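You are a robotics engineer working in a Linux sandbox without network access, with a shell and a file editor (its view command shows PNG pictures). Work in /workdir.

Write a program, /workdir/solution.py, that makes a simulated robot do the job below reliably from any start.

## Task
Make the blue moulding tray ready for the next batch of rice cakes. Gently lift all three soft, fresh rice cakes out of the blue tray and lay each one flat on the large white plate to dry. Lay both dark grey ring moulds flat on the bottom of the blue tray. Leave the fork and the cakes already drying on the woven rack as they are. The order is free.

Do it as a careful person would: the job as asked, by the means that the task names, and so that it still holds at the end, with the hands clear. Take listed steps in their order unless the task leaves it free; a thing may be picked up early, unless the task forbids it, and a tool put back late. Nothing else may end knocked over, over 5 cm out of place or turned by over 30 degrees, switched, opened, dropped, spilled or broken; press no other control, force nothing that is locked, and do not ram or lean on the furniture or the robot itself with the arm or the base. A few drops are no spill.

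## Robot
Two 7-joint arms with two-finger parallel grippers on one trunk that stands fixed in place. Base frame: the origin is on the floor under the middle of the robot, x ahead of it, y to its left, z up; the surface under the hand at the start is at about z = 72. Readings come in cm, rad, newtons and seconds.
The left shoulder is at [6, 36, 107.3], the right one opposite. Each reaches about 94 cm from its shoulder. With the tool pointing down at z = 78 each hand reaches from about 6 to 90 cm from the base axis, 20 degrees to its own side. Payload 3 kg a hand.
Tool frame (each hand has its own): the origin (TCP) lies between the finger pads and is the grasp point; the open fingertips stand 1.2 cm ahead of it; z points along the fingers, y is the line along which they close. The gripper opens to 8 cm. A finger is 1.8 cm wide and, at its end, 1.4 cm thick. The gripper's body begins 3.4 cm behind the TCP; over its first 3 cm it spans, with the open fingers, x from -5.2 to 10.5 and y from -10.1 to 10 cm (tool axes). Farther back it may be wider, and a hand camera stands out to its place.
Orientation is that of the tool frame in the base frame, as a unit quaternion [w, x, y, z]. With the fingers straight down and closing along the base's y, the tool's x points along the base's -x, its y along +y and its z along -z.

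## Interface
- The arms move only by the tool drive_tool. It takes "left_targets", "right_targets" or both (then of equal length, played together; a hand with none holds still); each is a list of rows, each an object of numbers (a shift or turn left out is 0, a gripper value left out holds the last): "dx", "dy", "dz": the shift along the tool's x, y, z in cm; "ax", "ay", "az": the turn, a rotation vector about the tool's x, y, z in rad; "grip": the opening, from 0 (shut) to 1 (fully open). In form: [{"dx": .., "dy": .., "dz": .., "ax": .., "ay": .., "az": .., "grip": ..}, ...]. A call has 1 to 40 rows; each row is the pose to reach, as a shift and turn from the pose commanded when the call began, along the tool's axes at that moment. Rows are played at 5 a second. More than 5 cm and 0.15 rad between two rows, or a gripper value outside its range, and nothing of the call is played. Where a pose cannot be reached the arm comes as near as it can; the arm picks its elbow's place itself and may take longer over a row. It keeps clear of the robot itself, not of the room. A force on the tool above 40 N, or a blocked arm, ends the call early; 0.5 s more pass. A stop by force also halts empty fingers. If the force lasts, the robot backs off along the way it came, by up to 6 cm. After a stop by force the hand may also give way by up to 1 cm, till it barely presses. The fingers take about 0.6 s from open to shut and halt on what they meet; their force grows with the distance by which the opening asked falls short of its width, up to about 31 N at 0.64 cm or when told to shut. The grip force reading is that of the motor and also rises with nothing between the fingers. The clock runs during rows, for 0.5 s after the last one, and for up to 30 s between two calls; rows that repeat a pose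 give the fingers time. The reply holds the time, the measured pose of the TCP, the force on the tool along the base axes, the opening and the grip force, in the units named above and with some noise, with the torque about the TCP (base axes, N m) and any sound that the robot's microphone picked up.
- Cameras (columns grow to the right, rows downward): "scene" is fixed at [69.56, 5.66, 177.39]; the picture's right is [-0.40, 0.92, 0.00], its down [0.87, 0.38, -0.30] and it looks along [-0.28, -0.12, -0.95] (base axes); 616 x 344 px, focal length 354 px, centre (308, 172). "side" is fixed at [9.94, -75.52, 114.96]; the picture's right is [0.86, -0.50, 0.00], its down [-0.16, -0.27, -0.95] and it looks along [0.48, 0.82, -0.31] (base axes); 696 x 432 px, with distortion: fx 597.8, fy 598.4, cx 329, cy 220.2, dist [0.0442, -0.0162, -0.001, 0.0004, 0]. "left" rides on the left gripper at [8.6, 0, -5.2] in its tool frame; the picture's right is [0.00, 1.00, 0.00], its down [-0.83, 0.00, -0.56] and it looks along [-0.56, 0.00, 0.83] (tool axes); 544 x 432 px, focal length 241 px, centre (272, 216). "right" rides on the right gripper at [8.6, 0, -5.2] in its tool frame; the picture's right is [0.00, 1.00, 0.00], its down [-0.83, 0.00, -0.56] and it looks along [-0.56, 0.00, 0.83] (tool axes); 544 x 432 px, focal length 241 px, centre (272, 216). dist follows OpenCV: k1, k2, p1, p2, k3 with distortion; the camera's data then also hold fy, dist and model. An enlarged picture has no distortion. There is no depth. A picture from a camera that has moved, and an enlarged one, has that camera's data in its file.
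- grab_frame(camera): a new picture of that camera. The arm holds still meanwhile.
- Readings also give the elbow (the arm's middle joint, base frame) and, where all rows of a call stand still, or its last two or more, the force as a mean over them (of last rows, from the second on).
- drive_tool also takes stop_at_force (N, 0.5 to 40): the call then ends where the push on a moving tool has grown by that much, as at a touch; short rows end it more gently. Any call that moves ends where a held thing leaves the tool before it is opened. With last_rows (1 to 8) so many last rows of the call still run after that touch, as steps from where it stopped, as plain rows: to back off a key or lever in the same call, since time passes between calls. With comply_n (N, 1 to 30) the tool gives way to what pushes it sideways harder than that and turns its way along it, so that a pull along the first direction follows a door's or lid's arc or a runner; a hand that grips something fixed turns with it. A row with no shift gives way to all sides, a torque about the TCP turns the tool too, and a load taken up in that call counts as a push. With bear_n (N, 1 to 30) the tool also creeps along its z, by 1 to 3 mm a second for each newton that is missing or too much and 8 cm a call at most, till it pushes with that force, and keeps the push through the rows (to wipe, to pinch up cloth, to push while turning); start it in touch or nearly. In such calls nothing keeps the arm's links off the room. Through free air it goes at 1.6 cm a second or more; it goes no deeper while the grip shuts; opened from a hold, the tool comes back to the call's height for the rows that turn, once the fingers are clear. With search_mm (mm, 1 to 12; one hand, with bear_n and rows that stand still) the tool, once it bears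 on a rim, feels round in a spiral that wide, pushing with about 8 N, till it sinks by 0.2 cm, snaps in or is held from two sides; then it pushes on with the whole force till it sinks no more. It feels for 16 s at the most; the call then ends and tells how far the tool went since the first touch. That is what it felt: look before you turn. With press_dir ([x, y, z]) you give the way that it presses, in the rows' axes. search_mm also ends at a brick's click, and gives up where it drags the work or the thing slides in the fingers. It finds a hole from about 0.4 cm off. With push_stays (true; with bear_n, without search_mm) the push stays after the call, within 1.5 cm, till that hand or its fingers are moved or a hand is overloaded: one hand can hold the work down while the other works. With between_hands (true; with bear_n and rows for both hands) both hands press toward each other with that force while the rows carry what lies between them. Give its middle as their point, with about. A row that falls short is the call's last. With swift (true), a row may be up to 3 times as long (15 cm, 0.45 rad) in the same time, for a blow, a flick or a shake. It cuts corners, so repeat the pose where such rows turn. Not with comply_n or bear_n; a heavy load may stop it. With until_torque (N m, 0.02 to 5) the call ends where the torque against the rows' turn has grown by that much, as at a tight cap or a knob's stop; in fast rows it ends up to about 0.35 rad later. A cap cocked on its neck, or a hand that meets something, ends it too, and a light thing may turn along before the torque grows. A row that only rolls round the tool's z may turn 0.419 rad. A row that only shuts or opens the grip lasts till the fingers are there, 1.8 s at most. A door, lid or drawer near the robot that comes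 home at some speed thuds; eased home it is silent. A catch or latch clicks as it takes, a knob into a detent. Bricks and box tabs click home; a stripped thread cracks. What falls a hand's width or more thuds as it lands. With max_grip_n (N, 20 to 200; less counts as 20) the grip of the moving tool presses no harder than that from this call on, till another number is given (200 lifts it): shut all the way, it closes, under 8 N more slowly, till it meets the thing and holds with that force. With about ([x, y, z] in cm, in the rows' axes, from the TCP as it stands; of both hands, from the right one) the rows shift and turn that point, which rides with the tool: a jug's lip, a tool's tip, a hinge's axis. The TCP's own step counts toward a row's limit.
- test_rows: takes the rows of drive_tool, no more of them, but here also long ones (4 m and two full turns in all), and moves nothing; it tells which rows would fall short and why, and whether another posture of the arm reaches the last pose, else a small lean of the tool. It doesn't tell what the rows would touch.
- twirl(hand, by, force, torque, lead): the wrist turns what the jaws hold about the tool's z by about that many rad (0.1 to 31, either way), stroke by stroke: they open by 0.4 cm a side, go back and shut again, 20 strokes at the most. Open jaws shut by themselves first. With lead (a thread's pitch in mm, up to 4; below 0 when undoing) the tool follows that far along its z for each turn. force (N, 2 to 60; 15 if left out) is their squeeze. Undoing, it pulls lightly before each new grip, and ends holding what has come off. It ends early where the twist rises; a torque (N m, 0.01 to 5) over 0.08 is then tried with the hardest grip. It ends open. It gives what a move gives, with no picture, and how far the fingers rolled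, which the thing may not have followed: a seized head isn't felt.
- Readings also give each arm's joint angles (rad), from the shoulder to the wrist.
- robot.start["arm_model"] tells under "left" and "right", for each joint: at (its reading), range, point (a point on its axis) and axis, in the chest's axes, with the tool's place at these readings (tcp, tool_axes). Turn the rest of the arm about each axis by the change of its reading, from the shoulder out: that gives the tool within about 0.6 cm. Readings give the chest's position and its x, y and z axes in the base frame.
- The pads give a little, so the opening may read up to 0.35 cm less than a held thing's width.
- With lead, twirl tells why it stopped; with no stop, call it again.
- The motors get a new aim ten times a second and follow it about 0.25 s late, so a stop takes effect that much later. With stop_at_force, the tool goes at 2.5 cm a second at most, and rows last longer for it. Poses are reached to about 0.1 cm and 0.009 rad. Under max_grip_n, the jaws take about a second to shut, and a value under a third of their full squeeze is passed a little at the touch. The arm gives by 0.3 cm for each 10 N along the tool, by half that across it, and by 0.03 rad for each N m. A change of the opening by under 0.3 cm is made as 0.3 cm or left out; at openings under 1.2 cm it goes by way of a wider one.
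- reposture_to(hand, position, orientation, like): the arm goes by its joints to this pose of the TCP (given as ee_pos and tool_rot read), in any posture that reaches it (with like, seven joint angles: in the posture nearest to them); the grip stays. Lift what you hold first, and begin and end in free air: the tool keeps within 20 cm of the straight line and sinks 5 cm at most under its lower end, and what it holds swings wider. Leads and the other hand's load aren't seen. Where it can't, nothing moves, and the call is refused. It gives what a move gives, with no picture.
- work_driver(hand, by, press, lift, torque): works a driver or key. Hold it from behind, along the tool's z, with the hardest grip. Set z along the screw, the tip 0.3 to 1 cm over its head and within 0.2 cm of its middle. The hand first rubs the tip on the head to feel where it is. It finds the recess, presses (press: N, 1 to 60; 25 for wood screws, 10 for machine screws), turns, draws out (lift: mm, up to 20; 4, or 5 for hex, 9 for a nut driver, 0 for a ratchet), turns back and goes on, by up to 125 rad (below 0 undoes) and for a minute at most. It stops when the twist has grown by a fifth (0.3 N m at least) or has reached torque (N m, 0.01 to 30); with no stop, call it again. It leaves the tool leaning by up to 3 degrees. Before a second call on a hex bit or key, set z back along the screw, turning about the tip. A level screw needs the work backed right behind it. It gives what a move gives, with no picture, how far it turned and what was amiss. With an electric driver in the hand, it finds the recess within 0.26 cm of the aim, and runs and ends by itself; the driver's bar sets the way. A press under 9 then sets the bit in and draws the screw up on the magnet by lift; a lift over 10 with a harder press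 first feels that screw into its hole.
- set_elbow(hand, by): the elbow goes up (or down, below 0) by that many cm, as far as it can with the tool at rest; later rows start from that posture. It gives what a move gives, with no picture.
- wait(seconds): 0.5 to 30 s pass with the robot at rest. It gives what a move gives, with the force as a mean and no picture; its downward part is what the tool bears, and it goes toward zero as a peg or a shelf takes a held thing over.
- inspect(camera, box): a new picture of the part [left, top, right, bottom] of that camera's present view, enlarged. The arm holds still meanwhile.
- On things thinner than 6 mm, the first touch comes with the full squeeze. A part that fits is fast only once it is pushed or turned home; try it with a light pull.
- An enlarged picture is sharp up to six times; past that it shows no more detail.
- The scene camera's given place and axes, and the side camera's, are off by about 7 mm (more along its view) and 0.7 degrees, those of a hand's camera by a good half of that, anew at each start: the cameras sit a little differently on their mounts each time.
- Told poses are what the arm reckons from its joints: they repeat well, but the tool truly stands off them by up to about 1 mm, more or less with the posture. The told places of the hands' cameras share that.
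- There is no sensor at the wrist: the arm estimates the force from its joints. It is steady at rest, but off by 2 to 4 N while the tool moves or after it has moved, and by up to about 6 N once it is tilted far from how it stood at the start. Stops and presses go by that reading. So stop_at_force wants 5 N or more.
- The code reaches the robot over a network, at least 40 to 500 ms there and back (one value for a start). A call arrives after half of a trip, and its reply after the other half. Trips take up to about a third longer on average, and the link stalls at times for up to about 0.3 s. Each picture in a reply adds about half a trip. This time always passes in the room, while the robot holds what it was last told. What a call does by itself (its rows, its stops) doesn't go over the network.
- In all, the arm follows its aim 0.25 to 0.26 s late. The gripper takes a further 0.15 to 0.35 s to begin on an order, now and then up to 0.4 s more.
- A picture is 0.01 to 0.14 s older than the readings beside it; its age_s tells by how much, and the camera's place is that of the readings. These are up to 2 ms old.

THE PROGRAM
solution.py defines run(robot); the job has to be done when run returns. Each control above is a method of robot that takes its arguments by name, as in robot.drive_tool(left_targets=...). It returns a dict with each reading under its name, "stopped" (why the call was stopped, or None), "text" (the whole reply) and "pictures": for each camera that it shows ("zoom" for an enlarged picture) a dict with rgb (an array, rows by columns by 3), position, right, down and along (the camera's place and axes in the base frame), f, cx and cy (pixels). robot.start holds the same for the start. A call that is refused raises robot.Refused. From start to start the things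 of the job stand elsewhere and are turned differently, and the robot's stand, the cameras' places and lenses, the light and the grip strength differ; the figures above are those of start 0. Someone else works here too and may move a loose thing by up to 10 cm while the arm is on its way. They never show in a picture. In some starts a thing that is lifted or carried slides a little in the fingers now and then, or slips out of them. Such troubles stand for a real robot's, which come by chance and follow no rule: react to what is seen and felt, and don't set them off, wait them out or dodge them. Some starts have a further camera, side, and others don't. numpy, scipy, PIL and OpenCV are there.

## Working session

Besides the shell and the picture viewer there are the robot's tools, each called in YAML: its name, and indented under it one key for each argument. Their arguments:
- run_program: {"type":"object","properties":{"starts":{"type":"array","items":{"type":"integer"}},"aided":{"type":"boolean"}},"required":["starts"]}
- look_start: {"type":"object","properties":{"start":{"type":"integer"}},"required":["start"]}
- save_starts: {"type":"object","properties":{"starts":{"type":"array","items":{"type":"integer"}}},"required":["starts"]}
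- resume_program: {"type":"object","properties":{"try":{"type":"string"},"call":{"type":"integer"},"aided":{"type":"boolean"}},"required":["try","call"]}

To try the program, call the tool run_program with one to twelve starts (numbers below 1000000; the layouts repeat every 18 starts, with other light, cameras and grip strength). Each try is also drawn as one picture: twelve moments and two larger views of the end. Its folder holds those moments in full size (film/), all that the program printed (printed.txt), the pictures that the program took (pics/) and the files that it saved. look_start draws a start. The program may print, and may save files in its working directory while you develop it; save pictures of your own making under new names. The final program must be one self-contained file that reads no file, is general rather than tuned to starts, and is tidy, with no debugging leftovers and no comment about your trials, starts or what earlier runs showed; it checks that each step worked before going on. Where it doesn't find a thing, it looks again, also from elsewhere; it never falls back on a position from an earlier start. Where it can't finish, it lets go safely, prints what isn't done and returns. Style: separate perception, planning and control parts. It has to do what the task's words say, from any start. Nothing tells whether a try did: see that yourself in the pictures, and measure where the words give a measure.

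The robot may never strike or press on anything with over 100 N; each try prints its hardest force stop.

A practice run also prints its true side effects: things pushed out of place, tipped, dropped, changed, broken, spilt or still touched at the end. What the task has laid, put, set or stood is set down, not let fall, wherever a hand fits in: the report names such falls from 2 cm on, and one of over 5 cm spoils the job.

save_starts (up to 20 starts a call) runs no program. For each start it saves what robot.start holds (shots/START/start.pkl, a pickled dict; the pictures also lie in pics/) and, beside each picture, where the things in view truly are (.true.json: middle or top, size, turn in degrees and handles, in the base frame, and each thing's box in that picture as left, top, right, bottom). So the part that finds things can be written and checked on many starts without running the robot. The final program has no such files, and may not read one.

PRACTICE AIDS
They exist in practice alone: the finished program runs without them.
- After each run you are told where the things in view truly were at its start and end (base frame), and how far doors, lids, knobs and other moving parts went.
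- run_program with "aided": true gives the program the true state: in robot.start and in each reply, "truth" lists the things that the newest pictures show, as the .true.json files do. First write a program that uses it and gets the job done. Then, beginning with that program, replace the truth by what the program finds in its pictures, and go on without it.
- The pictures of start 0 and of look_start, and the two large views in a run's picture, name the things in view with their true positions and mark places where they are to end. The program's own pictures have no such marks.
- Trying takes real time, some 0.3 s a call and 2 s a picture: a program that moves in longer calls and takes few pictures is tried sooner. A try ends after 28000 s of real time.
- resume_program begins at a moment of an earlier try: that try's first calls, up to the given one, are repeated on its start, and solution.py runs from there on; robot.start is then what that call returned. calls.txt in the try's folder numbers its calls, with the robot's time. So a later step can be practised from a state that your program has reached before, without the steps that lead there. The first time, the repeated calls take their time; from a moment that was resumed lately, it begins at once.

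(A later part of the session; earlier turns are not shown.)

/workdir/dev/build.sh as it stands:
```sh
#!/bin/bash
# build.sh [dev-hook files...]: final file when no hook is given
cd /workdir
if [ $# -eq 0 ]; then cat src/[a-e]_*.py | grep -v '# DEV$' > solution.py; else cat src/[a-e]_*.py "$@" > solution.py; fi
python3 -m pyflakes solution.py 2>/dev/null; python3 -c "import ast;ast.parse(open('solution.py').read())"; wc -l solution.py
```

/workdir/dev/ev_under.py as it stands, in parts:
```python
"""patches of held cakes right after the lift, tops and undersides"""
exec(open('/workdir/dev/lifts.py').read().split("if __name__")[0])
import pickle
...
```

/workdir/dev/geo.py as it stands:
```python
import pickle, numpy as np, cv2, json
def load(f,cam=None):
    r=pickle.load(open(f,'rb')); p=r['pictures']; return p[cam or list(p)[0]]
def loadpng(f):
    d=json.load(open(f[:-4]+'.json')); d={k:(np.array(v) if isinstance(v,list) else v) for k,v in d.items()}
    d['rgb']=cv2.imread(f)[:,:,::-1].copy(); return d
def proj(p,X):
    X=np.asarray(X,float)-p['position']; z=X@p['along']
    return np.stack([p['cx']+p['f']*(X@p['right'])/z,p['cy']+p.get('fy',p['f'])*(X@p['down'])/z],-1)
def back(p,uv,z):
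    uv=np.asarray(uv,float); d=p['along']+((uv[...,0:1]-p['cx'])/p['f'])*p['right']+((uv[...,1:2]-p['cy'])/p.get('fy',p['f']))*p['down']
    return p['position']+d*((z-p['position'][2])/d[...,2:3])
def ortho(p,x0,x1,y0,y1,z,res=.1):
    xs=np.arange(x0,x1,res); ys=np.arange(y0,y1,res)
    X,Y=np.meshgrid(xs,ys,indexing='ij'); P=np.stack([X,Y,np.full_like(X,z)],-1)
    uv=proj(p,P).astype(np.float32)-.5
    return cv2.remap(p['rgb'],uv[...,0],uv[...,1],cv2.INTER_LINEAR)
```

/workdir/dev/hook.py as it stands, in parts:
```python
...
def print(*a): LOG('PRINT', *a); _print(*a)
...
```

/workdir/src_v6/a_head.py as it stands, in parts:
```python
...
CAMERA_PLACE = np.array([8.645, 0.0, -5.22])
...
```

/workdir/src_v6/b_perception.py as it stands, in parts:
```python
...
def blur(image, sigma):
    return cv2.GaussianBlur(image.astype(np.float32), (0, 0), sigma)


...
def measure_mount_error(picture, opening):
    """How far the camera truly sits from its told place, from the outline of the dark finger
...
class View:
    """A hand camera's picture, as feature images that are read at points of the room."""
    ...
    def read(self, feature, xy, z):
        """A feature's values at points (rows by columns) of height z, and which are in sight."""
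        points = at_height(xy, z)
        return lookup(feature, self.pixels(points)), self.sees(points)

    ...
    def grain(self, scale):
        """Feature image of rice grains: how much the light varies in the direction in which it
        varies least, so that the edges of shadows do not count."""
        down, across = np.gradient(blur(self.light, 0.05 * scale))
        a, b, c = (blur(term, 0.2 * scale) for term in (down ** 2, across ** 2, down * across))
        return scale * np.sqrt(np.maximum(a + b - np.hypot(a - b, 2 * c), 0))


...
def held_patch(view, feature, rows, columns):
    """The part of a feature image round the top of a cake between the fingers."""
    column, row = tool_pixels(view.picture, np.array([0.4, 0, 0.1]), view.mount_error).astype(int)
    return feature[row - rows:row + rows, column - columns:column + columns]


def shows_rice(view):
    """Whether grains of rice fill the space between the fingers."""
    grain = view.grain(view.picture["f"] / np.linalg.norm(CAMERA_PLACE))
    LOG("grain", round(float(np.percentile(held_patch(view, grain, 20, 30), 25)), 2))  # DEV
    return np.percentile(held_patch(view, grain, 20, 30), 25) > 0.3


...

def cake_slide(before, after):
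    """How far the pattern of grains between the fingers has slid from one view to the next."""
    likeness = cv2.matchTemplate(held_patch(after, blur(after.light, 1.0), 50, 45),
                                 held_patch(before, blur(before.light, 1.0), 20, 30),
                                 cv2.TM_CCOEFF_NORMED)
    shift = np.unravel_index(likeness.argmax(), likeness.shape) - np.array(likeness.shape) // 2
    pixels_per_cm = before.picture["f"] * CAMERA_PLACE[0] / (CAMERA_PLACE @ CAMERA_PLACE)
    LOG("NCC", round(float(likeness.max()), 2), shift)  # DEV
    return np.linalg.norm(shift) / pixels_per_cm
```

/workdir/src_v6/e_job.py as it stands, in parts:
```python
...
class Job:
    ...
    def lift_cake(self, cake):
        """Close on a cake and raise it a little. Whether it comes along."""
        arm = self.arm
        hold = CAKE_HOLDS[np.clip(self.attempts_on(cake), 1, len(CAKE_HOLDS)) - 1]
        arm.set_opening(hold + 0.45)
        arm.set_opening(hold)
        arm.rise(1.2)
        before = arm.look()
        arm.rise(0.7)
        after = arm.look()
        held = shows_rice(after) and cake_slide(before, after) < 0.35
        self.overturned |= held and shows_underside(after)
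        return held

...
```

```bash
cd /workdir && for f in dev/exp_dent.py dev/exp_hold.py dev/lifts.py dev/ev_held.py; do echo "=== $f"; cat $f; done; for r in 025 026 027 028 029 030 031; do for d in runs/${r}_*; do echo "--- $d"; head -c 1500 $d/printed.txt; done; done 2>/dev/null | cut -c1-220 | head -120
```

```text
=== dev/exp_dent.py

def _run(robot):
    job = Job(robot); job.use('right'); arm = job.arm; r = robot.r
    def cake_truth(xy):
        rep = r.grab_frame(camera='right')
        c = min((t for t in rep['truth'] if t['name'] == 'fresh rice cake'), key=lambda t: distance(t['centre'], xy))
        return {k: v for k, v in c.items() if k not in ('name', 'box')}
    job.survey()
    things = [t for t in job.waiting() if t.kind is CAKE and t.support == 'tray']
    thing = next_in_turn(job.scene, things, [], [])
    thing, pose = job.approach(thing)
    arm.set_opening(CAKE.approach); job.lower(pose, 0.7, 0.6)
    _print('before', cake_truth(pose.position))
    for w in WIDTHS:
        arm.set_opening(w)
        rs = [r.wait(seconds=0.5) for _ in range(6)]
        _print(w, 'read', rs[-1]['right_width'], 'force', [x['right_finger_force'] for x in rs])
        r.grab_frame(camera='right')
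    _print('held', cake_truth(pose.position))
    arm.set_opening(6.4); r.wait(seconds=2)
    _print('after', cake_truth(pose.position))
    arm.rise(3); arm.follow([arm.pose.aloft()], LOADED); arm.set_opening(8); arm.look(); job.park()
WIDTHS = [4.8, 4.4, 4.05, 3.7, 3.35, 3.0]
=== dev/exp_hold.py

def _run(robot):
    seed = int(abs(robot.start['right_ee_pos'][0] * 100 + robot.start['left_ee_pos'][1] * 1000))
    rng = np.random.default_rng(seed)
    job = Job(robot); job.use('right'); arm = job.arm
    def cake_truth(xy):
        rep = robot.r.grab_frame(camera='right')
        c = min((t for t in rep['truth'] if t['name'] == 'fresh rice cake'), key=lambda t: distance(t['centre'], xy))
        return c
    for k in range(3):
        job.survey()
        things = [t for t in job.waiting() if t.kind is CAKE and t.support == 'tray']
        try:
            thing, side, pose = job.choose(things); thing, pose = job.approach(thing, pose)
        except StepFailed as e:
            LOG('fail', e); continue
        w = [4.55, 4.35, 4.15][(k + seed) % 3]
        arm.set_opening(CAKE.approach); job.lower(pose)
        c0 = cake_truth(pose.position); z0 = arm.pose.position[2]
        arm.set_opening(w); arm.load = CAKE; job.scene.things.remove(thing)
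        job.grip_view = arm.look(); wr = arm.opening
        rel = lambda: round(cake_truth(arm.pose.position)['centre'][2] - arm.pose.position[2] - (c0['centre'][2] - z0), 2)
        arm.rise(1.6); r1 = rel(); job.holds(arm.look())
        r2 = r3 = c1 = None
        if r1 > -1.2:
            hover = plan_set_down(job.scene, CAKE, 'right', pose.angles, [])
            arm.follow([arm.pose.aloft()], LOADED); r2 = rel()
            arm.travel(hover); r3 = rel(); view = arm.look(); job.holds(view)
            pl = find_plate(view)
            if pl and distance(pl.xy, job.scene.dishes['plate'].xy) > 2: job.scene.dishes['plate'] = pl; hover = plan_set_down(job.scene, CAKE, 'right', hover.angles, [])
            job.lower(hover)
        job.let_go(None)
        c1 = cake_truth(arm.pose.position)
        LOG('RESULT w', w, wr, 'angles', pose.angles, 'z-tcp', round(c0['centre'][2] - z0, 2), 'off', (np.array(c0['centre'][:2]) - pose.position[:2]), 'sag', r1, r2, r3, 'top', round(c0['top_z'] - c0['centre'][2], 1), round(c1['top_z'] - c1['centre'][2], 1), c1['centre'])
    arm.travel(park_pose('right'))
=== dev/lifts.py
"""pairs of lift pictures of unlogged runs: python3 dev/lifts.py RUN..."""
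exec(open('/workdir/dev/rp.py').read())
import cv2,json
def pairs(d):
    fs=[f for f in sorted(glob.glob(d+'/pics/*.png')) if not os.path.basename(f).startswith('000')]
    P=[json.load(open(f[:-3]+'json')) for f in fs]
    for i in range(len(fs)-1):
        dp=np.subtract(P[i+1]['position'],P[i]['position'])
        if abs(dp[2]-0.7)<0.15 and np.hypot(*dp[:2])<0.3: yield fs[0],fs[i-1],fs[i],fs[i+1],fs[i+2]
if __name__=='__main__':
  for r in sys.argv[1:]:
    for d in sorted(glob.glob(f'/workdir/runs/{r}_start*')):
        out=[]; me=None
        for f0,fh,a,b,c in pairs(d):
            if me is None: me=measure_mount_error(geo.loadpng(f0),8.0)[0]
            va,vb,vc=(View(geo.loadpng(f),me,4.0,True) for f in (a,b,c))
            out.append('%s:%.2f/%.2f'%(os.path.basename(a)[:3],cake_slide(va,vb),cake_slide(vb,vc)))
        print(d[-11:],*out)
=== dev/ev_held.py
exec(open('/workdir/dev/rp.py').read())
import pickle
out=[]
for d in sorted(glob.glob('runs/01[01269]_start*')+glob.glob('runs/02*_start*')):
    try: L=looks(d)
    except Exception as e: continue
    for o in L:
        if o['w']<4.5 and o['w']>3 and o['z']>83 and o['truth'] is not None and any(l.startswith('grain') for l in o['nxt']):
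            v=view(o); tcp=v.position-(CAMERA_AXES@(CAMERA_PLACE+v.mount_error))@v.axes
            if tcp[2]<79: continue
            held=any(n=='fresh' and c[2]>tcp[2]-3 for n,c in o['truth'])
            column,row=tool_pixels(v.picture,np.array([0.4,0,0.1]),v.mount_error).astype(int)
            out.append((d[5:],o['n'],held,v.picture['rgb'][row-70:row+70,column-80:column+80].copy(),v.picture['f']))
pickle.dump(out,open('/tmp/held.pkl','wb')); print(len(out),sum(o[2] for o in out))
ims=[o for o in out if not o[2]][:16]+[o for o in out if o[2]][::7][:16]
ims=[o[3][...,::-1] for o in ims]
while len(ims)%8: ims.append(ims[0]*0)
cv2.imwrite('/tmp/o.png',np.vstack([np.hstack(ims[i:i+8]) for i in range(0,len(ims),8)]))
--- runs/025_start91
before {'centre': [38.7, -4.9, 73.0], 'corners': [[41.2, -5.0, 72.7], [37.7, -2.5, 73.2], [36.1, -5.0, 72.8], [38.5, -7.4, 73.3]], 'top_z': 74.1}
4.8 read 4.79 force [0.0, 0.0, 0.0, 0.0, 0.1, 0.0]
4.4 read 4.34 force [0.1, 0.2, 0.2, 0.1, 0.6, 0.2]
4.05 read 3.95 force [0.1, 0.6, 0.1, 0.0, 0.4, 0.4]
3.7 read 3.67 force [0.0, 0.6, 0.8, 0.8, 0.1, 0.5]
3.35 read 3.29 force [0.2, 1.0, 0.0, 0.2, 0.5, 0.2]
3.0 read 2.9 force [0.7, 0.1, 0.9, 0.7, 0.6, 0.0]
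held {'centre': [38.7, -4.9, 73.0], 'corners': [[40.9, -3.9, 72.8], [36.7, -3.5, 72.3], [36.6, -6.4, 73.3], [40.2, -6.6, 72.3]], 'top_z': 74.1}
after {'centre': [38.7, -4.9, 73.0], 'corners': [[40.8, -3.9, 72.8], [36.7, -3.5, 72.3], [36.7, -6.5, 73.3], [39.8, -7.0, 72.7]], 'top_z': 74.1}
--- runs/026_start81
Done: the cakes lie on the plate and the rings in the tray.
--- runs/026_start91
Done: the cakes lie on the plate and the rings in the tray.
--- runs/026_start94
Done: the cakes lie on the plate and the rings in the tray.
--- runs/027_start81
Traceback (most recent call last):
  File "solution.py", line 1308, in run
    try: _run(_Spy(robot))
         ~~~~^^^^^^^^^^^^^
  File "solution.py", line 1331, in _run
    out = sample(t0, rep)
  File "solution.py", line 1321, in sample
    s = '%.2f' % rep['right_width']
                 ~~~^^^^^^^^^^^^^^^
KeyError: 'right_width'
--- runs/027_start91
Traceback (most recent call last):
  File "solution.py", line 1308, in run
    try: _run(_Spy(robot))
         ~~~~^^^^^^^^^^^^^
  File "solution.py", line 1331, in _run
    out = sample(t0, rep)
  File "solution.py", line 1321, in sample
    s = '%.2f' % rep['right_width']
                 ~~~^^^^^^^^^^^^^^^
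KeyError: 'right_width'
--- runs/028_start81
one 6.4 1.2:4.00 4.00 4.00 4.00 4.00 4.00 4.00 4.00 4.00 4.00 4.00 4.00 4.00 4.00 4.00 4.00 4.00 | moves 4.0 4.0 4.0
one 6.4 1.1:4.00 4.00 4.00 4.00 4.00 4.00 4.00 4.00 4.00 4.00 4.00 4.00 4.00 4.00 4.00 4.00 4.00 | moves 3.9 4.0 4.0
two 4.5 1.0:4.00 4.00 4.00 4.00 4.00 4.00 4.00 4.00 4.00 4.00 4.00 4.00 4.00 4.00 4.00 4.00 4.00 | moves 3.9 4.0 4.0
two 4.5 1.2:4.00 4.00 4.00 4.00 4.00 4.00 4.00 4.00 4.00 4.00 4.00 4.00 4.00 4.00 4.00 4.00 4.00 | moves 4.0 4.0 4.0
small 4.4 1.3:4.00 4.00 4.00 4.00 4.00 4.00 4.00 4.00 4.00 4.00 4.00 4.00 4.00 4.00 4.00 4.00 4.00 | moves 4.2 4.0 4.0
small 4.4 1.3:4.00 4.00 4.00 4.00 4.00 4.00 4.00 4.00 4.00 4.00 4.00 4.00 4.00 4.00 4.00 4.00 4.00 | moves 4.1 4.0 4.0
--- runs/028_start91
one 6.4 1.1:3.99 3.99 3.99 3.99 3.99 3.99 3.99 3.99 3.99 3.99 3.99 3.99 3.99 3.99 3.99 3.99 3.99 | moves 6.7 3.99 3.99
one 6.4 1.3:3.99 3.99 3.99 3.99 3.99 3.99 3.99 3.99 3.99 3.99 3.99 3.99 3.99 3.99 3.99 3.99 3.99 | moves 6.8 3.99 3.99
two 4.51 1.1:3.99 3.99 3.99 3.99 3.99 3.99 3.99 3.99 3.99 3.99 3.99 3.99 3.99 3.99 3.99 3.99 3.99 | moves 6.7 3.99 3.99
two 4.51 1.5:3.99 3.99 3.99 3.99 3.99 3.99 3.99 3.99 3.99 3.99 3.99 3.99 3.99 3.99 3.99 3.99 3.99 | moves 7.0 3.99 3.99
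small 4.41 1.4:3.99 3.99 3.99 3.99 3.99 3.99 3.99 3.99 3.99 3.99 3.99 3.99 3.99 3.99 3.99 3.99 3.99 | moves 6.9 3.99 3.99
small 4.41 1.4:3.99 3.99 3.99 3.99 3.99 3.99 3.99 3.99 3.99 3.99 3.99 3.99 3.99 3.99 3.99 3.99 3.99 | moves 6.9 3.99 3.99
--- runs/029_start81
one 6.4 1.4:3.78 3.80 3.79 3.93 4.09 4.09 4.09 4.09 4.09 4.09 4.00 4.00 4.00 4.00 4.00 4.00 4.00 4.00 4.00 4.00 4.00 | t 4.4 3.98 sag -0.23 -0.27 [ 0. -0.  0.]
two 4.49 1.4:4.02 4.01 4.01 4.01 4.01 4.01 4.01 4.01 4.01 4.01 4.01 4.01 4.01 4.01 4.01 4.01 4.01 4.01 4.01 4.01 4.01 | t 4.4 4.02 sag -0.21 -0.28 [ 2.1 -0.   0. ]
ramp 6.4 2.2:3.83 3.83 3.83 3.83 3.83 3.83 3.83 3.83 3.83 3.82 3.82 3.82 3.82 3.82 3.82 3.82 3.82 3.82 3.82 3.82 3.82 | t 5.2 3.83 sag -0.18 -0.25 [ 2.55 -0.1   0.  ]
--- runs/029_start96
ramp 6.4 2.9:4.05 5.48 5.47 5.47 5.48 5.47 5.47 5.47 5.48 5.48 5.47 5.48 5.47 5.48 5.48 5.47 5.47 5.47 5.48 5.47 5.47 | t 5.4 4.05 sag -0.20 -7.21 [ 0. -0.  0.]
the rice cake slipped out of the hand
one 6.38 1.3:3.98 5.38 5.37 5.38 5.39 5.39 5.38 5.38 5.38 5.39 5.38 5.39 5.39 5.38 5.39 5.38 5.39 5.38 5.38 5.38 5.38 | t 3.9 3.98 sag -1.88 -7.42 [ 0. -0.  0.]
the rice cake slipped out of the hand
two 4.49 1.3:3.98 5.42 5.42 5.42 5.41 5.41 5.41 5.41 5.41 5.41 5.42 5.41 5.42 5.41 5.42 5.42 5.42 5.41 5.42 5.41 5.41 | t 3.8 3.98 sag -1.83 -7.18 [ 0. -0.  0.]
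the rice cake slipped out of the hand
--- runs/029_start97
one 6.41 1.7:4.01 11.45 11.12 10.81 11.27 10.63 11.93 10.99 11.79 11.58 11.17 10.93 11.96 14.22 11.48 12.38 10.92 11.89 11.14 11.80 11.02 | t 8.2 4.01 sag -0.26 -0.22 [ 0. -0.  0.]
two 4.52 1.4:3.92 98.56 98.51 98.28 98.60 96.78 98.14 97.92 96.63 97.67 96.55 97.87 89.97 97.55 98.48 97.76 98.76 97.78 96.01 98.24 97.86 | t 7.5 3.92 sag -0.11 -0.20 [-1.05 -0.    0.  ]
ramp 6.41 2.5:3.94 3.98 3.98 3.98 3.98 3.97 3.98 3.97 3.98 3.97 3.97 3.98 3.97 3.97 3.97 3.98 3.98 3.98 3.97 3.97 3.97 | t 8.8 3.94 sag -0.35 -0.31 [ 2.55 -0.1   0.  ]
--- runs/030_start91
True
True Pose(position=array([52.02, -0.52, 98.02]), angles=array([ 0.01, -0.78,  1.57])) [0.019, 0.342, 0.332, 2.285, 1.81, 1.318, -0.304] [23.88, -32.98, 134.52]
True Pose(position=array([51.98, 14.46, 97.91]), angles=array([ 0.  ,  0.79, -1.57])) [0.084, 0.267, -0.066, 2.381, 1.6, 1.574, -1.862] [22.29, 35.21, 135.59]
True Pose(position=array([51.93,  0.53, 98.02]), angles=array([-0.  ,  0.78, -1.57])) clock: 55.1
left_ee_pos: [51.93, 0.53, 98.02]
left_tool_rot: [-0.269, -0.272, -0.653, 0.654]
left_contact_force: [-0.4, -1.5, 4.1]
left_torque: [0.24, 0.43, -0.04]
left_width: 8.01
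left_finger_force: 0.1
left_joint angles: [0.246, 0.321, 0.098, 2.292, 1.848, 1.377, -1.857]
left_elbow: [23.0, 30.9, 1
True
True
--- runs/031_start78
1 the rice cake did not come up with the hand
--- runs/031_start79
0 the rice cake slipped out of the hand
1 the rice cake could not be brought to the plate
--- runs/031_start80
--- runs/031_start81
1 the rice cake did not come up with the hand
--- runs/031_start82
1 the rice cake did not come up with the hand
--- runs/031_start83
0 the rice cake slipped out of the hand
```

```bash
cd /workdir && cat > /tmp/q.py <<'E'
exec(open('/workdir/dev/rp.py').read())
def LOG(*a): print('   ',*a)
for run,pairs in (('047_start152',[(19,21),(53,55),(79,81),(103,105),(135,137),(158,161)]),('047_start157',[(19,21),(54,56),(88,91),(114,116),(137,139)])):
    d=f'/workdir/runs/{run}/pics/'
    me=max((measure_mount_error(geo.loadpng(d+f'{n:03d}_right.png'),8.0) for n in (4,6,9)),key=lambda e:e[1])[0]
    print(run,me)
    for a,b in pairs:
        A,B=(View(geo.loadpng(d+f'{n:03d}_right.png'),me,4.05,True) for n in (a,b))
        print(a,b,A.picture['position'],B.picture['position'],geo.loadpng(d+f'{a:03d}_right.png').get('age_s'))
        print('   slide',cake_slide(A,B),shows_rice(B))
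E
python3 /tmp/q.py
```

```text
047_start152 [ 0.07 -0.11 -0.  ]
19 21 [ 41.65 -23.91  80.12] [ 41.71 -23.84  80.83] 0.041
    NCC 0.89 [-2  0]
    grain 1.1
   slide 0.09806256000638468 True
53 55 [ 27.82 -17.15  80.11] [ 27.88 -17.11  80.83] 0.025
    NCC 0.25 [-1  7]
    grain 0.38
   slide 0.3467035058051367 True
79 81 [ 27.99 -17.27  80.09] [ 27.92 -17.3   80.79] 0.024
    NCC 0.89 [-14   0]
    grain 0.34
   slide 0.6864379200446927 True
103 105 [27.12 -6.56 80.14] [27.11 -6.49 80.79] 0.044
    NCC 0.95 [-1  0]
    grain 1.19
   slide 0.04903128000319234 True
135 137 [ 31.76 -26.33  80.18] [ 31.76 -26.37  80.89] 0.019
    NCC 0.9 [-14   0]
    grain 0.18
   slide 0.6864379200446927 False
158 161 [ 30.59 -10.23  80.2 ] [ 30.61 -10.29  80.88] 0.021
    NCC 0.96 [-2  0]
    grain 1.01
   slide 0.09806256000638468 True
047_start157 [-0.43  0.44 -0.14]
19 21 [25.22 -9.1  80.25] [25.21 -9.06 80.91] 0.047
    NCC 0.95 [-1  0]
    grain 1.51
   slide 0.04903128000319234 True
54 56 [37.72 -1.3  80.15] [37.7  -1.3  80.83] 0.031
    NCC 0.95 [-2  0]
    grain 1.21
   slide 0.09806256000638468 True
88 91 [ 26.41 -17.11  81.22] [ 26.45 -17.09  81.89] 0.041
    NCC 0.91 [-2  0]
    grain 1.35
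   slide 0.09806256000638468 True
114 116 [ 43.44 -19.18  80.18] [ 43.41 -19.18  80.89] 0.025
    NCC 0.8 [-14   1]
    grain 0.36
   slide 0.6881868092996518 True
137 139 [ 47.27 -19.32  80.24] [ 47.24 -19.26  80.88] 0.034
    NCC 0.95 [-1  0]
    grain 1.48
   slide 0.04903128000319234 True
```

```bash
cd /workdir && cat > dev/lift_stats.py <<'E'
"""likeness and slide of every lift of some runs, and whether the cake was there at the next look"""
exec(open('/workdir/dev/lifts.py').read().split("if __name__")[0])
from multiprocessing import Pool
def measure(a,b):
    l=cv2.matchTemplate(held_patch(b,blur(b.light,1.0),50,45),held_patch(a,blur(a.light,1.0),20,30),cv2.TM_CCOEFF_NORMED)
    s=np.unravel_index(l.argmax(),l.shape)-np.array(l.shape)//2
    g=np.percentile(held_patch(b,b.grain(b.picture['f']/np.linalg.norm(CAMERA_PLACE)),20,30),25)
    return float(l.max()),float(np.linalg.norm(s)/20.4),float(g)
def one(d):
    out=[];me={}
    fs=[f for f in sorted(glob.glob(d+'/pics/*.png')) if not os.path.basename(f).startswith('000')]
    for f0,fh,a,b,c in pairs(d):
        side='left' if 'left' in a else 'right'
        if side not in me: me[side]=max((measure_mount_error(geo.loadpng(f),8.0) for f in ([f for f in fs if side in f][:2] if side=='right' else [fh])),key=lambda e:e[1])[0]
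        e=fs[fs.index(c)+1]
        va,vb,vc,ve=(View(geo.loadpng(f),me[side],4.0,True) for f in (a,b,c,e))
        out.append((d[-12:],os.path.basename(a)[:3],measure(va,vb),measure(vb,vc),measure(vc,ve),float(vc.position[2]),float(ve.position[2])))
    return out
if __name__=='__main__':
    ds=[d for r in sys.argv[1:] for d in sorted(glob.glob(f'/workdir/runs/{r}_start*'))]
    with Pool(4) as p: R=[x for o in p.map(one,ds) for x in o]
    import pickle; pickle.dump(R,open('/tmp/lifts.pkl','wb'))
    print(len(R))
    for r in sorted(R,key=lambda r:r[2][0])[:32]: print(r[0],r[1],*(np.array(x) for x in r[2:]))
    print('near view, of those carried:')
    for r in sorted((r for r in R if r[3][2]>0.3 and r[5]<100 and r[6]<r[5]-2),key=lambda r:r[4][0])[:12]: print(r[0],r[1],*(np.array(x) for x in r[2:]))
E
python3 dev/lift_stats.py 034 035 037 038 046 047; dev/build.sh dev/hook.py
```

```text
175
047_start152 053 [0.25 0.35 0.38] [0.55 1.19 0.06] [0.55 0.56 0.09] 86.14187685570607 111.97891227713237
035_start118 058 [0.54 1.47 0.07] [0.83 0.78 0.11] [0.86 0.79 0.19] 111.49285507350517 111.46179141241286
047_start157 114 [0.8  0.69 0.36] [0.34 0.64 0.64] [0.76 1.15 0.11] 112.01243835023104 112.18141663521838
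037_start131 092 [0.81 0.15 1.46] [0.53 0.   1.88] [0.94 0.   1.86] 89.12164524944221 85.12164653190241
038_start137 197 [0.84 0.69 0.47] [0.22 0.48 1.12] [0.16 1.6  0.16] 112.71970742931315 112.59036624919311
034_start112 088 [0.85 0.1  1.18] [0.52 0.18 1.31] [0.97 0.   1.25] 85.11143766019133 80.68042759135686
034_start114 113 [0.85 0.59 0.96] [0.35 0.86 0.58] [0.33 1.51 0.13] 112.86218665370542 112.94003090537223
037_start130 088 [0.86 0.1  1.38] [0.4  0.1  1.51] [0.96 0.   1.5 ] 85.46418723973534 81.33366066170672
034_start113 091 [0.86 0.1  1.05] [0.38 0.97 1.15] [0.94 0.   1.08] 88.41223889546525 84.20189758419514
046_start149 091 [0.87 0.15 1.51] [0.55 0.05 2.  ] [0.99 0.   1.94] 88.81204587111148 84.6920620332266
046_start148 088 [0.87 0.1  1.5 ] [0.44 0.18 1.85] [0.75 0.07 1.7 ] 85.35318479776276 81.0643245543267
037_start128 090 [0.87 0.15 1.51] [0.45 0.14 1.64] [0.99 0.   1.64] 86.13264937874816 81.98274567147304
038_start133 055 [0.87 0.78 0.22] [0.44 1.55 0.07] [0.41 0.75 0.07] 111.65132841461717 111.59580987885924
035_start116 093 [0.88 0.15 1.49] [0.72 0.07 1.73] [0.99 0.   1.71] 87.2346625636005 82.95458224248839
046_start147 088 [0.88 0.1  1.19] [0.35 0.2  1.12] [0.92 0.   1.09] 85.37319342988418 81.1509609605382
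047_start156 088 [0.88 0.1  1.15] [0.34 0.22 1.49] [0.99 0.   1.45] 86.28600397227768 82.10093989241145
035_start118 155 [0.89 0.1  1.22] [0.44 0.18 1.52] [0.95 0.   1.53] 84.58848457302663 96.62842422008994
038_start137 097 [0.89 0.1  1.55] [0.7  0.05 1.4 ] [0.9  0.   1.27] 83.92600633322083 79.66631249101246
047_start152 079 [0.89 0.69 0.34] [0.47 0.81 0.55] [0.68 0.67 0.1 ] 112.06563501895208 112.03832937878906
034_start114 019 [0.89 0.71 0.52] [0.43 0.94 0.58] [0.27 1.64 0.13] 112.89208557609912 112.75005987371813
038_start141 088 [0.89 0.1  1.3 ] [0.5  0.16 1.27] [0.97 0.   1.16] 85.11058883715323 80.97171637905923
047_start152 019 [0.89 0.1  1.1 ] [0.88 0.05 1.01] [0.97 0.   1.03] 85.88198270835925 81.69206927760261
047_start152 135 [0.9  0.69 0.18] [0.79 0.55 0.47] [0.71 0.74 0.11] 112.06402027769569 111.97921150113984
037_start129 090 [0.9  0.15 1.64] [0.68 0.1  1.55] [0.97 0.   1.53] 87.39948673152549 83.30230890027305
038_start133 081 [0.9  0.79 0.19] [0.48 0.94 0.07] [0.41 0.74 0.05] 111.58647524064516 111.54609035421618
034_start108 019 [0.91 0.1  1.67] [0.91 0.05 1.78] [0.99 0.   1.77] 86.11728546039976 81.7919529568278
038_start138 088 [0.91 0.1  1.57] [0.57 0.16 1.65] [0.97 0.1  1.67] 87.32122479054595 83.20466207078407
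047_start157 088 [0.91 0.1  1.35] [0.22 1.32 0.16] [0.42 1.11 0.11] 86.97288792687277 112.16321928997313
034_start109 090 [0.91 0.15 1.7 ] [0.58 0.15 1.44] [0.99 0.   1.45] 86.74638454172566 82.49669760021683
035_start119 088 [0.91 0.15 1.28] [0.38 0.29 1.7 ] [0.97 0.   1.6 ] 85.12232027566375 80.8324179651923
035_start120 054 [0.91 0.1  1.15] [0.79 0.05 1.13] [0.97 0.   1.09] 86.13729649617548 81.97723162442196
035_start120 088 [0.91 0.1  1.35] [0.61 0.18 1.55] [0.98 0.   1.52] 87.1368546357179 82.96684920313668
near view, of those carried:
037_start128 056 [0.93 0.05 1.38] [0.68 0.   1.35] [0.72 0.   1.08] 85.35026454760046 81.12352424123645
046_start148 088 [0.87 0.1  1.5 ] [0.44 0.18 1.85] [0.75 0.07 1.7 ] 85.35318479776276 81.0643245543267
046_start146 056 [0.95 0.05 1.03] [0.84 0.05 0.94] [0.85 0.   1.04] 85.61853485961159 81.39276372236111
038_start137 097 [0.89 0.1  1.55] [0.7  0.05 1.4 ] [0.9  0.   1.27] 83.92600633322083 79.66631249101246
047_start154 090 [0.93 0.07 1.67] [0.68 0.16 1.27] [0.91 0.   1.32] 87.46649445776488 83.19220600063615
038_start137 219 [0.94 0.1  1.99] [0.63 0.11 1.24] [0.91 0.   1.3 ] 83.73418074499062 79.76508534806388
046_start147 088 [0.88 0.1  1.19] [0.35 0.2  1.12] [0.92 0.   1.09] 85.37319342988418 81.1509609605382
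038_start137 148 [0.92 0.05 1.43] [0.78 0.05 1.25] [0.92 0.   1.26] 83.91566093740035 79.74516507973897
047_start158 090 [0.94 0.1  1.38] [0.73 0.   1.01] [0.93 0.1  1.02] 87.72988203974349 83.7103999759894
038_start135 059 [0.96 0.05 1.5 ] [0.95 0.05 1.53] [0.93 0.   1.63] 86.0257436537769 81.58045388169954
037_start131 092 [0.81 0.15 1.46] [0.53 0.   1.88] [0.94 0.   1.86] 89.12164524944221 85.12164653190241
034_start113 091 [0.86 0.1  1.05] [0.38 0.97 1.15] [0.94 0.   1.08] 88.41223889546525 84.20189758419514
1366 solution.py
```

run_program:
  starts: [152,157]
  aided: true

```text
start 152: the program ran to its end; ended at 271 s after 137 calls; force stops 0; side effects: none; picture: runs/048_start152/film.png
truly, at the start (base frame, cm): fresh rice cake middle [34.1, -11.3, 73.1]; dinner plate middle [77.5, -8.2, 73.5], turned -16.0 degrees; fresh rice cake middle [33.4, -18.3, 73.2]; fresh rice cake middle [42.6, -15.6, 73.2]; ring mould middle [74.9, 15.2, 72.8], turned -102.0 degrees; blue tray top [39.2, -11.2, 72.4], turned -175.0 degrees; ring mould middle [64.8, 14.4, 72.6], turned 118.0 degrees; blue moulding tray middle [39.2, -11.2, 74.7], turned -175.0 degrees; fork middle [44.8, -6.8, 73.0], turned -149.0 degrees; drying rice cake middle [55.7, 23.1, 72.7], turned 67.0 degrees; steel bowl middle [38.3, -38.1, 66.6], turned -90.0 degrees; drying rice cake middle [62.0, 23.6, 72.7], turned 154.0 degrees; drying rice cake middle [49.4, 24.3, 72.7], turned -82.0 degrees; drying rice cake middle [67.4, 23.7, 72.8], turned -113.0 degrees; drying rice cake middle [55.6, 29.0, 72.7], turned -154.0 degrees; stained tin lid middle [64.8, -34.8, 65.7], turned -88.0 degrees
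truly, at the end (base frame, cm): fresh rice cake middle [79.1, -11.5, 73.5]; dinner plate middle [77.5, -8.2, 73.5], turned -16.0 degrees; fresh rice cake middle [72.9, -8.2, 73.5]; fresh rice cake middle [78.3, -5.0, 73.6]; ring mould middle [44.3, -15.2, 73.1], turned -103.0 degrees; blue tray top [39.2, -11.2, 72.4], turned -175.0 degrees; ring mould middle [28.9, -12.3, 73.0], turned 84.0 degrees; drying rice cake middle [57.3, 47.5, 72.7], turned -69.0 degrees; drying rice cake middle [62.4, 41.7, 72.7], turned -29.0 degrees; drying rice cake middle [62.9, 47.7, 72.7], turned -148.0 degrees; drying rice cake middle [56.4, 41.4, 72.7], turned 97.0 degrees; drying rice cake middle [68.1, 47.0, 72.8], turned -69.0 degrees; drying rice cake middle [61.7, 53.3, 72.8], turned 67.0 degrees; drying rice cake middle [67.8, 41.8, 72.7], turned -161.0 degrees; drying rice cake middle [55.4, 53.3, 72.7], turned 142.0 degrees; drying rice cake middle [50.9, 47.8, 72.7], turned -121.0 degrees
Done: the cakes lie on the plate and the rings in the tray.

start 157: the program ran to its end; ended at 301 s after 142 calls; force stops 0; side effects: none; picture: runs/048_start157/film.png
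truly, at the start (base frame, cm): fresh rice cake middle [32.1, -4.2, 73.3]; dinner plate middle [76.2, -8.3, 73.4], turned 105.0 degrees; fresh rice cake middle [30.1, -10.3, 73.3]; fresh rice cake middle [40.9, -9.2, 73.2]; ring mould middle [50.9, 16.9, 72.6], turned -179.0 degrees; blue tray top [37.7, -4.5, 72.5], turned -177.0 degrees; ring mould middle [67.2, 14.0, 72.6], turned 80.0 degrees; drying rice cake middle [48.5, 25.5, 72.8], turned 43.0 degrees; drying rice cake middle [54.4, 24.3, 72.7], turned -82.0 degrees; drying rice cake middle [42.6, 24.7, 72.7], turned 112.0 degrees; drying rice cake middle [49.0, 31.1, 72.7], turned -156.0 degrees; drying rice cake middle [54.2, 30.0, 72.7], turned 144.0 degrees; drying rice cake middle [43.6, 30.9, 72.7], turned -108.0 degrees; drying rice cake middle [60.7, 23.1, 72.7], turned 67.0 degrees; drying rice cake middle [60.6, 29.0, 72.7], turned -154.0 degrees; drying rice cake middle [36.9, 23.7, 72.7], turned 157.0 degrees
truly, at the end (base frame, cm): fresh rice cake middle [78.9, -5.8, 73.5]; dinner plate middle [81.5, -8.6, 73.5], turned 103.0 degrees; fresh rice cake middle [85.3, -7.6, 73.5]; fresh rice cake middle [80.7, -12.5, 73.6]; ring mould middle [27.6, -5.0, 73.3], turned 146.0 degrees; blue tray top [37.8, -4.6, 72.5], turned -177.0 degrees; ring mould middle [43.1, -9.2, 73.1], turned 80.0 degrees; drying rice cake middle [62.3, 47.5, 72.7], turned -69.0 degrees; drying rice cake middle [61.4, 41.4, 72.7], turned 97.0 degrees; drying rice cake middle [55.9, 47.8, 72.7], turned -121.0 degrees; drying rice cake middle [55.0, 41.6, 72.8], turned 173.0 degrees; drying rice cake middle [60.4, 53.3, 72.7], turned 142.0 degrees; drying rice cake middle [67.4, 41.7, 72.7], turned -29.0 degrees;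 drying rice cake middle [67.9, 47.7, 72.7], turned -148.0 degrees; drying rice cake middle [60.3, 35.2, 72.7], turned -164.0 degrees; drying rice cake middle [54.1, 53.5, 72.8], turned -76.0 degrees
Done: the cakes lie on the plate and the rings in the tray.
```

```bash
cd /workdir && grep -n "LOOK" runs/048_start157/log.txt | sed -E "s/.*:([0-9]+) LOOK (\w+) .*\('dinne', (\[[^]]*\]).*/\1 \2 plate \3/" | grep plate | head -14; sed -n 1,60p runs/048_start157/log.txt | cut -c1-120 | grep -E "^[0-9]+ t " | head -24
cp -r src src_v6_keep 2>/dev/null; python3 - <<'E'
p='/workdir/src/b_perception.py'; s=open(p).read()
old='''def cake_slide(before, after):
    """How far the pattern of grains between the fingers has slid from one view to the next."""
'''
new='''def cake_slide(before, after, least_likeness=-1):
    """How far the pattern of grains between the fingers has slid from one view to the next.
    Infinity if it is not found again with the least likeness asked for."""
'''
assert old in s; s=s.replace(old,new)
old='''    return np.linalg.norm(shift) / pixels_per_cm
'''
new='''    return np.linalg.norm(shift) / pixels_per_cm if likeness.max() > least_likeness else np.inf
'''
assert old in s; s=s.replace(old,new); open(p,'w').write(s)
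p='/workdir/src/e_job.py'; s=open(p).read()
old='cake_slide(before, after) < 0.35'; assert s.count(old)==1
s=s.replace(old,'cake_slide(before, after, least_likeness=0.55) < 0.35'); open(p,'w').write(s)
E
rm -rf src_v6_keep; dev/build.sh; md5sum solution.py; diff solution.py runs/047_start152/solution.py; awk 'length>100' solution.py | wc -l; grep -nE "LOG|DEV|open\(|pickle" solution.py
sed -i 's/cake_slide(A,B)/cake_slide(A,B,0.55)/; s/^def LOG.*//' /tmp/q.py; python3 /tmp/q.py | grep -A0 -E "slide|start"
```

```text
3 right plate [76.2, -8.3, 73.4]
5 right plate [76.2, -8.3, 73.4]
7 right plate [76.2, -8.3, 73.4]
15 right plate [76.2, -8.3, 73.4]
17 right plate [76.2, -8.3, 73.4]
19 right plate [81.5, -8.6, 73.5]
21 right plate [81.5, -8.6, 73.5]
23 right plate [81.5, -8.6, 73.5]
26 right plate [81.5, -8.6, 73.5]
34 right plate [81.5, -8.6, 73.5]
36 right plate [81.5, -8.6, 73.5]
38 right plate [81.5, -8.6, 73.5]
46 right plate [81.5, -8.6, 73.5]
48 right plate [81.5, -8.6, 73.5]
1 t 2.7 l 10  [59.93, 45.0, 105.01] [-0. -0. -0.] F [-0.7, -2.7, -0.2] w 7.99 0.1 J [-0.02  0.02 -0.15  2.1   0.01  1.02
2 t 5.4 r 10  [63.09, -3.0, 105.96] [-0.  -0.1 -0. ] F [-0.5, -1.3, 0.4] w 7.99 0.0 J [ 0.31  0.42  0.25  1.52 -0.05  1.
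4 t 8.5 r 9  [41.32, -5.01, 104.13] [ 0.   -0.35  0.01] F [1.1, -0.3, 1.3] w 7.99 0.0 J [ 0.31 -0.04  0.32  2.16  0.23  
6 t 14.1 r 11  [32.15, -4.43, 80.83] [ 0.6 -0.  -0. ] F [1.8, -1.2, 2.4] w 7.99 0.0 J [ 0.48  0.22  0.34  2.67 -0.27  0.
8 t 15.9 r 1  [32.16, -4.45, 80.85] [ 0.6 -0.  -0. ] F [1.8, -1.1, 2.5] w 6.4 0.0 J [ 0.48  0.22  0.34  2.67 -0.27  0.27
9 t 17.4 r 4  [32.4, -4.2, 80.83] [ 0.6 -0.  -0. ] F [0.8, -0.9, 0.9] w 6.4 0.0 J [ 0.48  0.23  0.34  2.66 -0.27  0.28  
10 t 21.4 r 16 {'stop_at_force': 10} [32.36, -4.09, 74.74] [0.6 0.  0. ] F [0.2, -0.2, 3.3] w 6.4 0.1 J [ 0.66  0.43  0.
11 t 24.1 r 16 {'stop_at_force': 5} [32.34, -4.12, 73.87] [0.6 0.  0. ] F [1.1, -0.4, 3.0] w 6.4 0.0 J [ 0.68  0.46  0.1
12 t 25.2 r 1  [32.34, -4.12, 73.87] [0.6 0.  0. ] F [1.3, 0.3, 2.6] w 4.51 0.7 J [ 0.68  0.46  0.1   2.59 -0.46  0.1   
13 t 26.9 r 1  [32.35, -4.12, 73.87] [0.6 0.  0. ] F [1.3, 0.2, 2.5] w 4.03 0.1 J [ 0.68  0.46  0.1   2.59 -0.46  0.1   
14 t 28.8 r 6  [32.34, -4.08, 75.07] [0.6 0.  0. ] F [0.4, -1.3, 0.0] w 4.03 0.2 J [ 0.65  0.42  0.14  2.61 -0.45  0.13 
16 t 30.9 r 5  [32.28, -4.05, 75.72] [0.6 0.  0. ] F [1.1, -0.6, -1.2] w 4.03 0.2 J [ 0.63  0.4   0.16  2.61 -0.43  0.14
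18 t 39.5 r 33  [79.98, -8.38, 80.76] [ 0.   -0.   -0.01] F [0.4, -1.6, 0.0] w 4.03 0.1 J [ 0.31  1.18  0.1   0.87 -0.11
20 t 42.6 r 10  [80.05, -8.44, 92.78] [ 0.   -0.   -0.01] F [3.0, 0.3, -0.8] w 4.03 0.3 J [ 0.3   1.01  0.1   0.86 -0.1 
22 t 46.7 r 11  [79.09, -5.9, 80.84] [-0.75 -0.    0.  ] F [2.3, -0.3, 1.7] w 4.03 0.8 J [ 0.39  1.18 -0.01  0.87  0.01 
24 t 49.4 r 4  [79.06, -6.0, 80.84] [-0.75 -0.    0.  ] F [1.0, -0.9, 1.0] w 4.03 0.2 J [ 0.39  1.17 -0.01  0.88  0.01  
25 t 52.5 r 12 {'stop_at_force': 10} [79.13, -6.0, 76.45] [-0.75 -0.    0.  ] F [0.6, -0.3, 1.5] w 4.03 0.2 J [ 0.39  1.
27 t 54.9 r 6 {'stop_at_force': 10} [79.04, -6.03, 75.2] [-0.75  0.   -0.01] F [1.8, -0.3, 2.1] w 4.03 0.5 J [ 0.39  1.3
28 t 57.2 r 8 {'stop_at_force': 5} [79.09, -5.93, 74.51] [-0.75  0.    0.01] F [1.0, -0.1, 1.7] w 4.03 0.1 J [ 0.39  1.3
29 t 58.6 r 1  [79.09, -5.93, 74.52] [-0.75  0.    0.01] F [0.9, 0.0, 2.0] w 5.33 0.0 J [ 0.39  1.32 -0.01  0.76  0.01  
30 t 61.1 r 9  [79.12, -5.92, 77.07] [-0.75  0.    0.01] F [1.7, -1.3, 1.2] w 5.33 0.0 J [ 0.39  1.25 -0.01  0.83  0.01 
31 t 63.1 r 6  [79.14, -5.93, 80.81] [-0.75  0.    0.01] F [2.2, -0.6, -0.2] w 5.33 0.0 J [ 0.4   1.17 -0.01  0.88  0.01
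1309 solution.py
df622a68216e7267989bfb3abdd953bf  solution.py
643,645c643,644
< def cake_slide(before, after, least_likeness=-1):
<     """How far the pattern of grains between the fingers has slid from one view to the next.
<     Infinity if it is not found again with the least likeness asked for."""
---
> def cake_slide(before, after):
>     """How far the pattern of grains between the fingers has slid from one view to the next."""
651c650
<     return np.linalg.norm(shift) / pixels_per_cm if likeness.max() > least_likeness else np.inf
---
>     return np.linalg.norm(shift) / pixels_per_cm
1152c1151
<         held = shows_rice(after) and cake_slide(before, after, least_likeness=0.55) < 0.35
---
>         held = shows_rice(after) and cake_slide(before, after) < 0.35
0
047_start152 [ 0.07 -0.11 -0.  ]
--
   slide 0.09806256000638468 True
--
   slide inf True
--
   slide 0.6864379200446927 True
--
   slide 0.04903128000319234 True
--
   slide 0.6864379200446927 False
--
   slide 0.09806256000638468 True
047_start157 [-0.43  0.44 -0.14]
--
   slide 0.04903128000319234 True
--
   slide 0.09806256000638468 True
--
   slide 0.09806256000638468 True
--
   slide 0.6881868092996518 True
--
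   slide 0.04903128000319234 True
```

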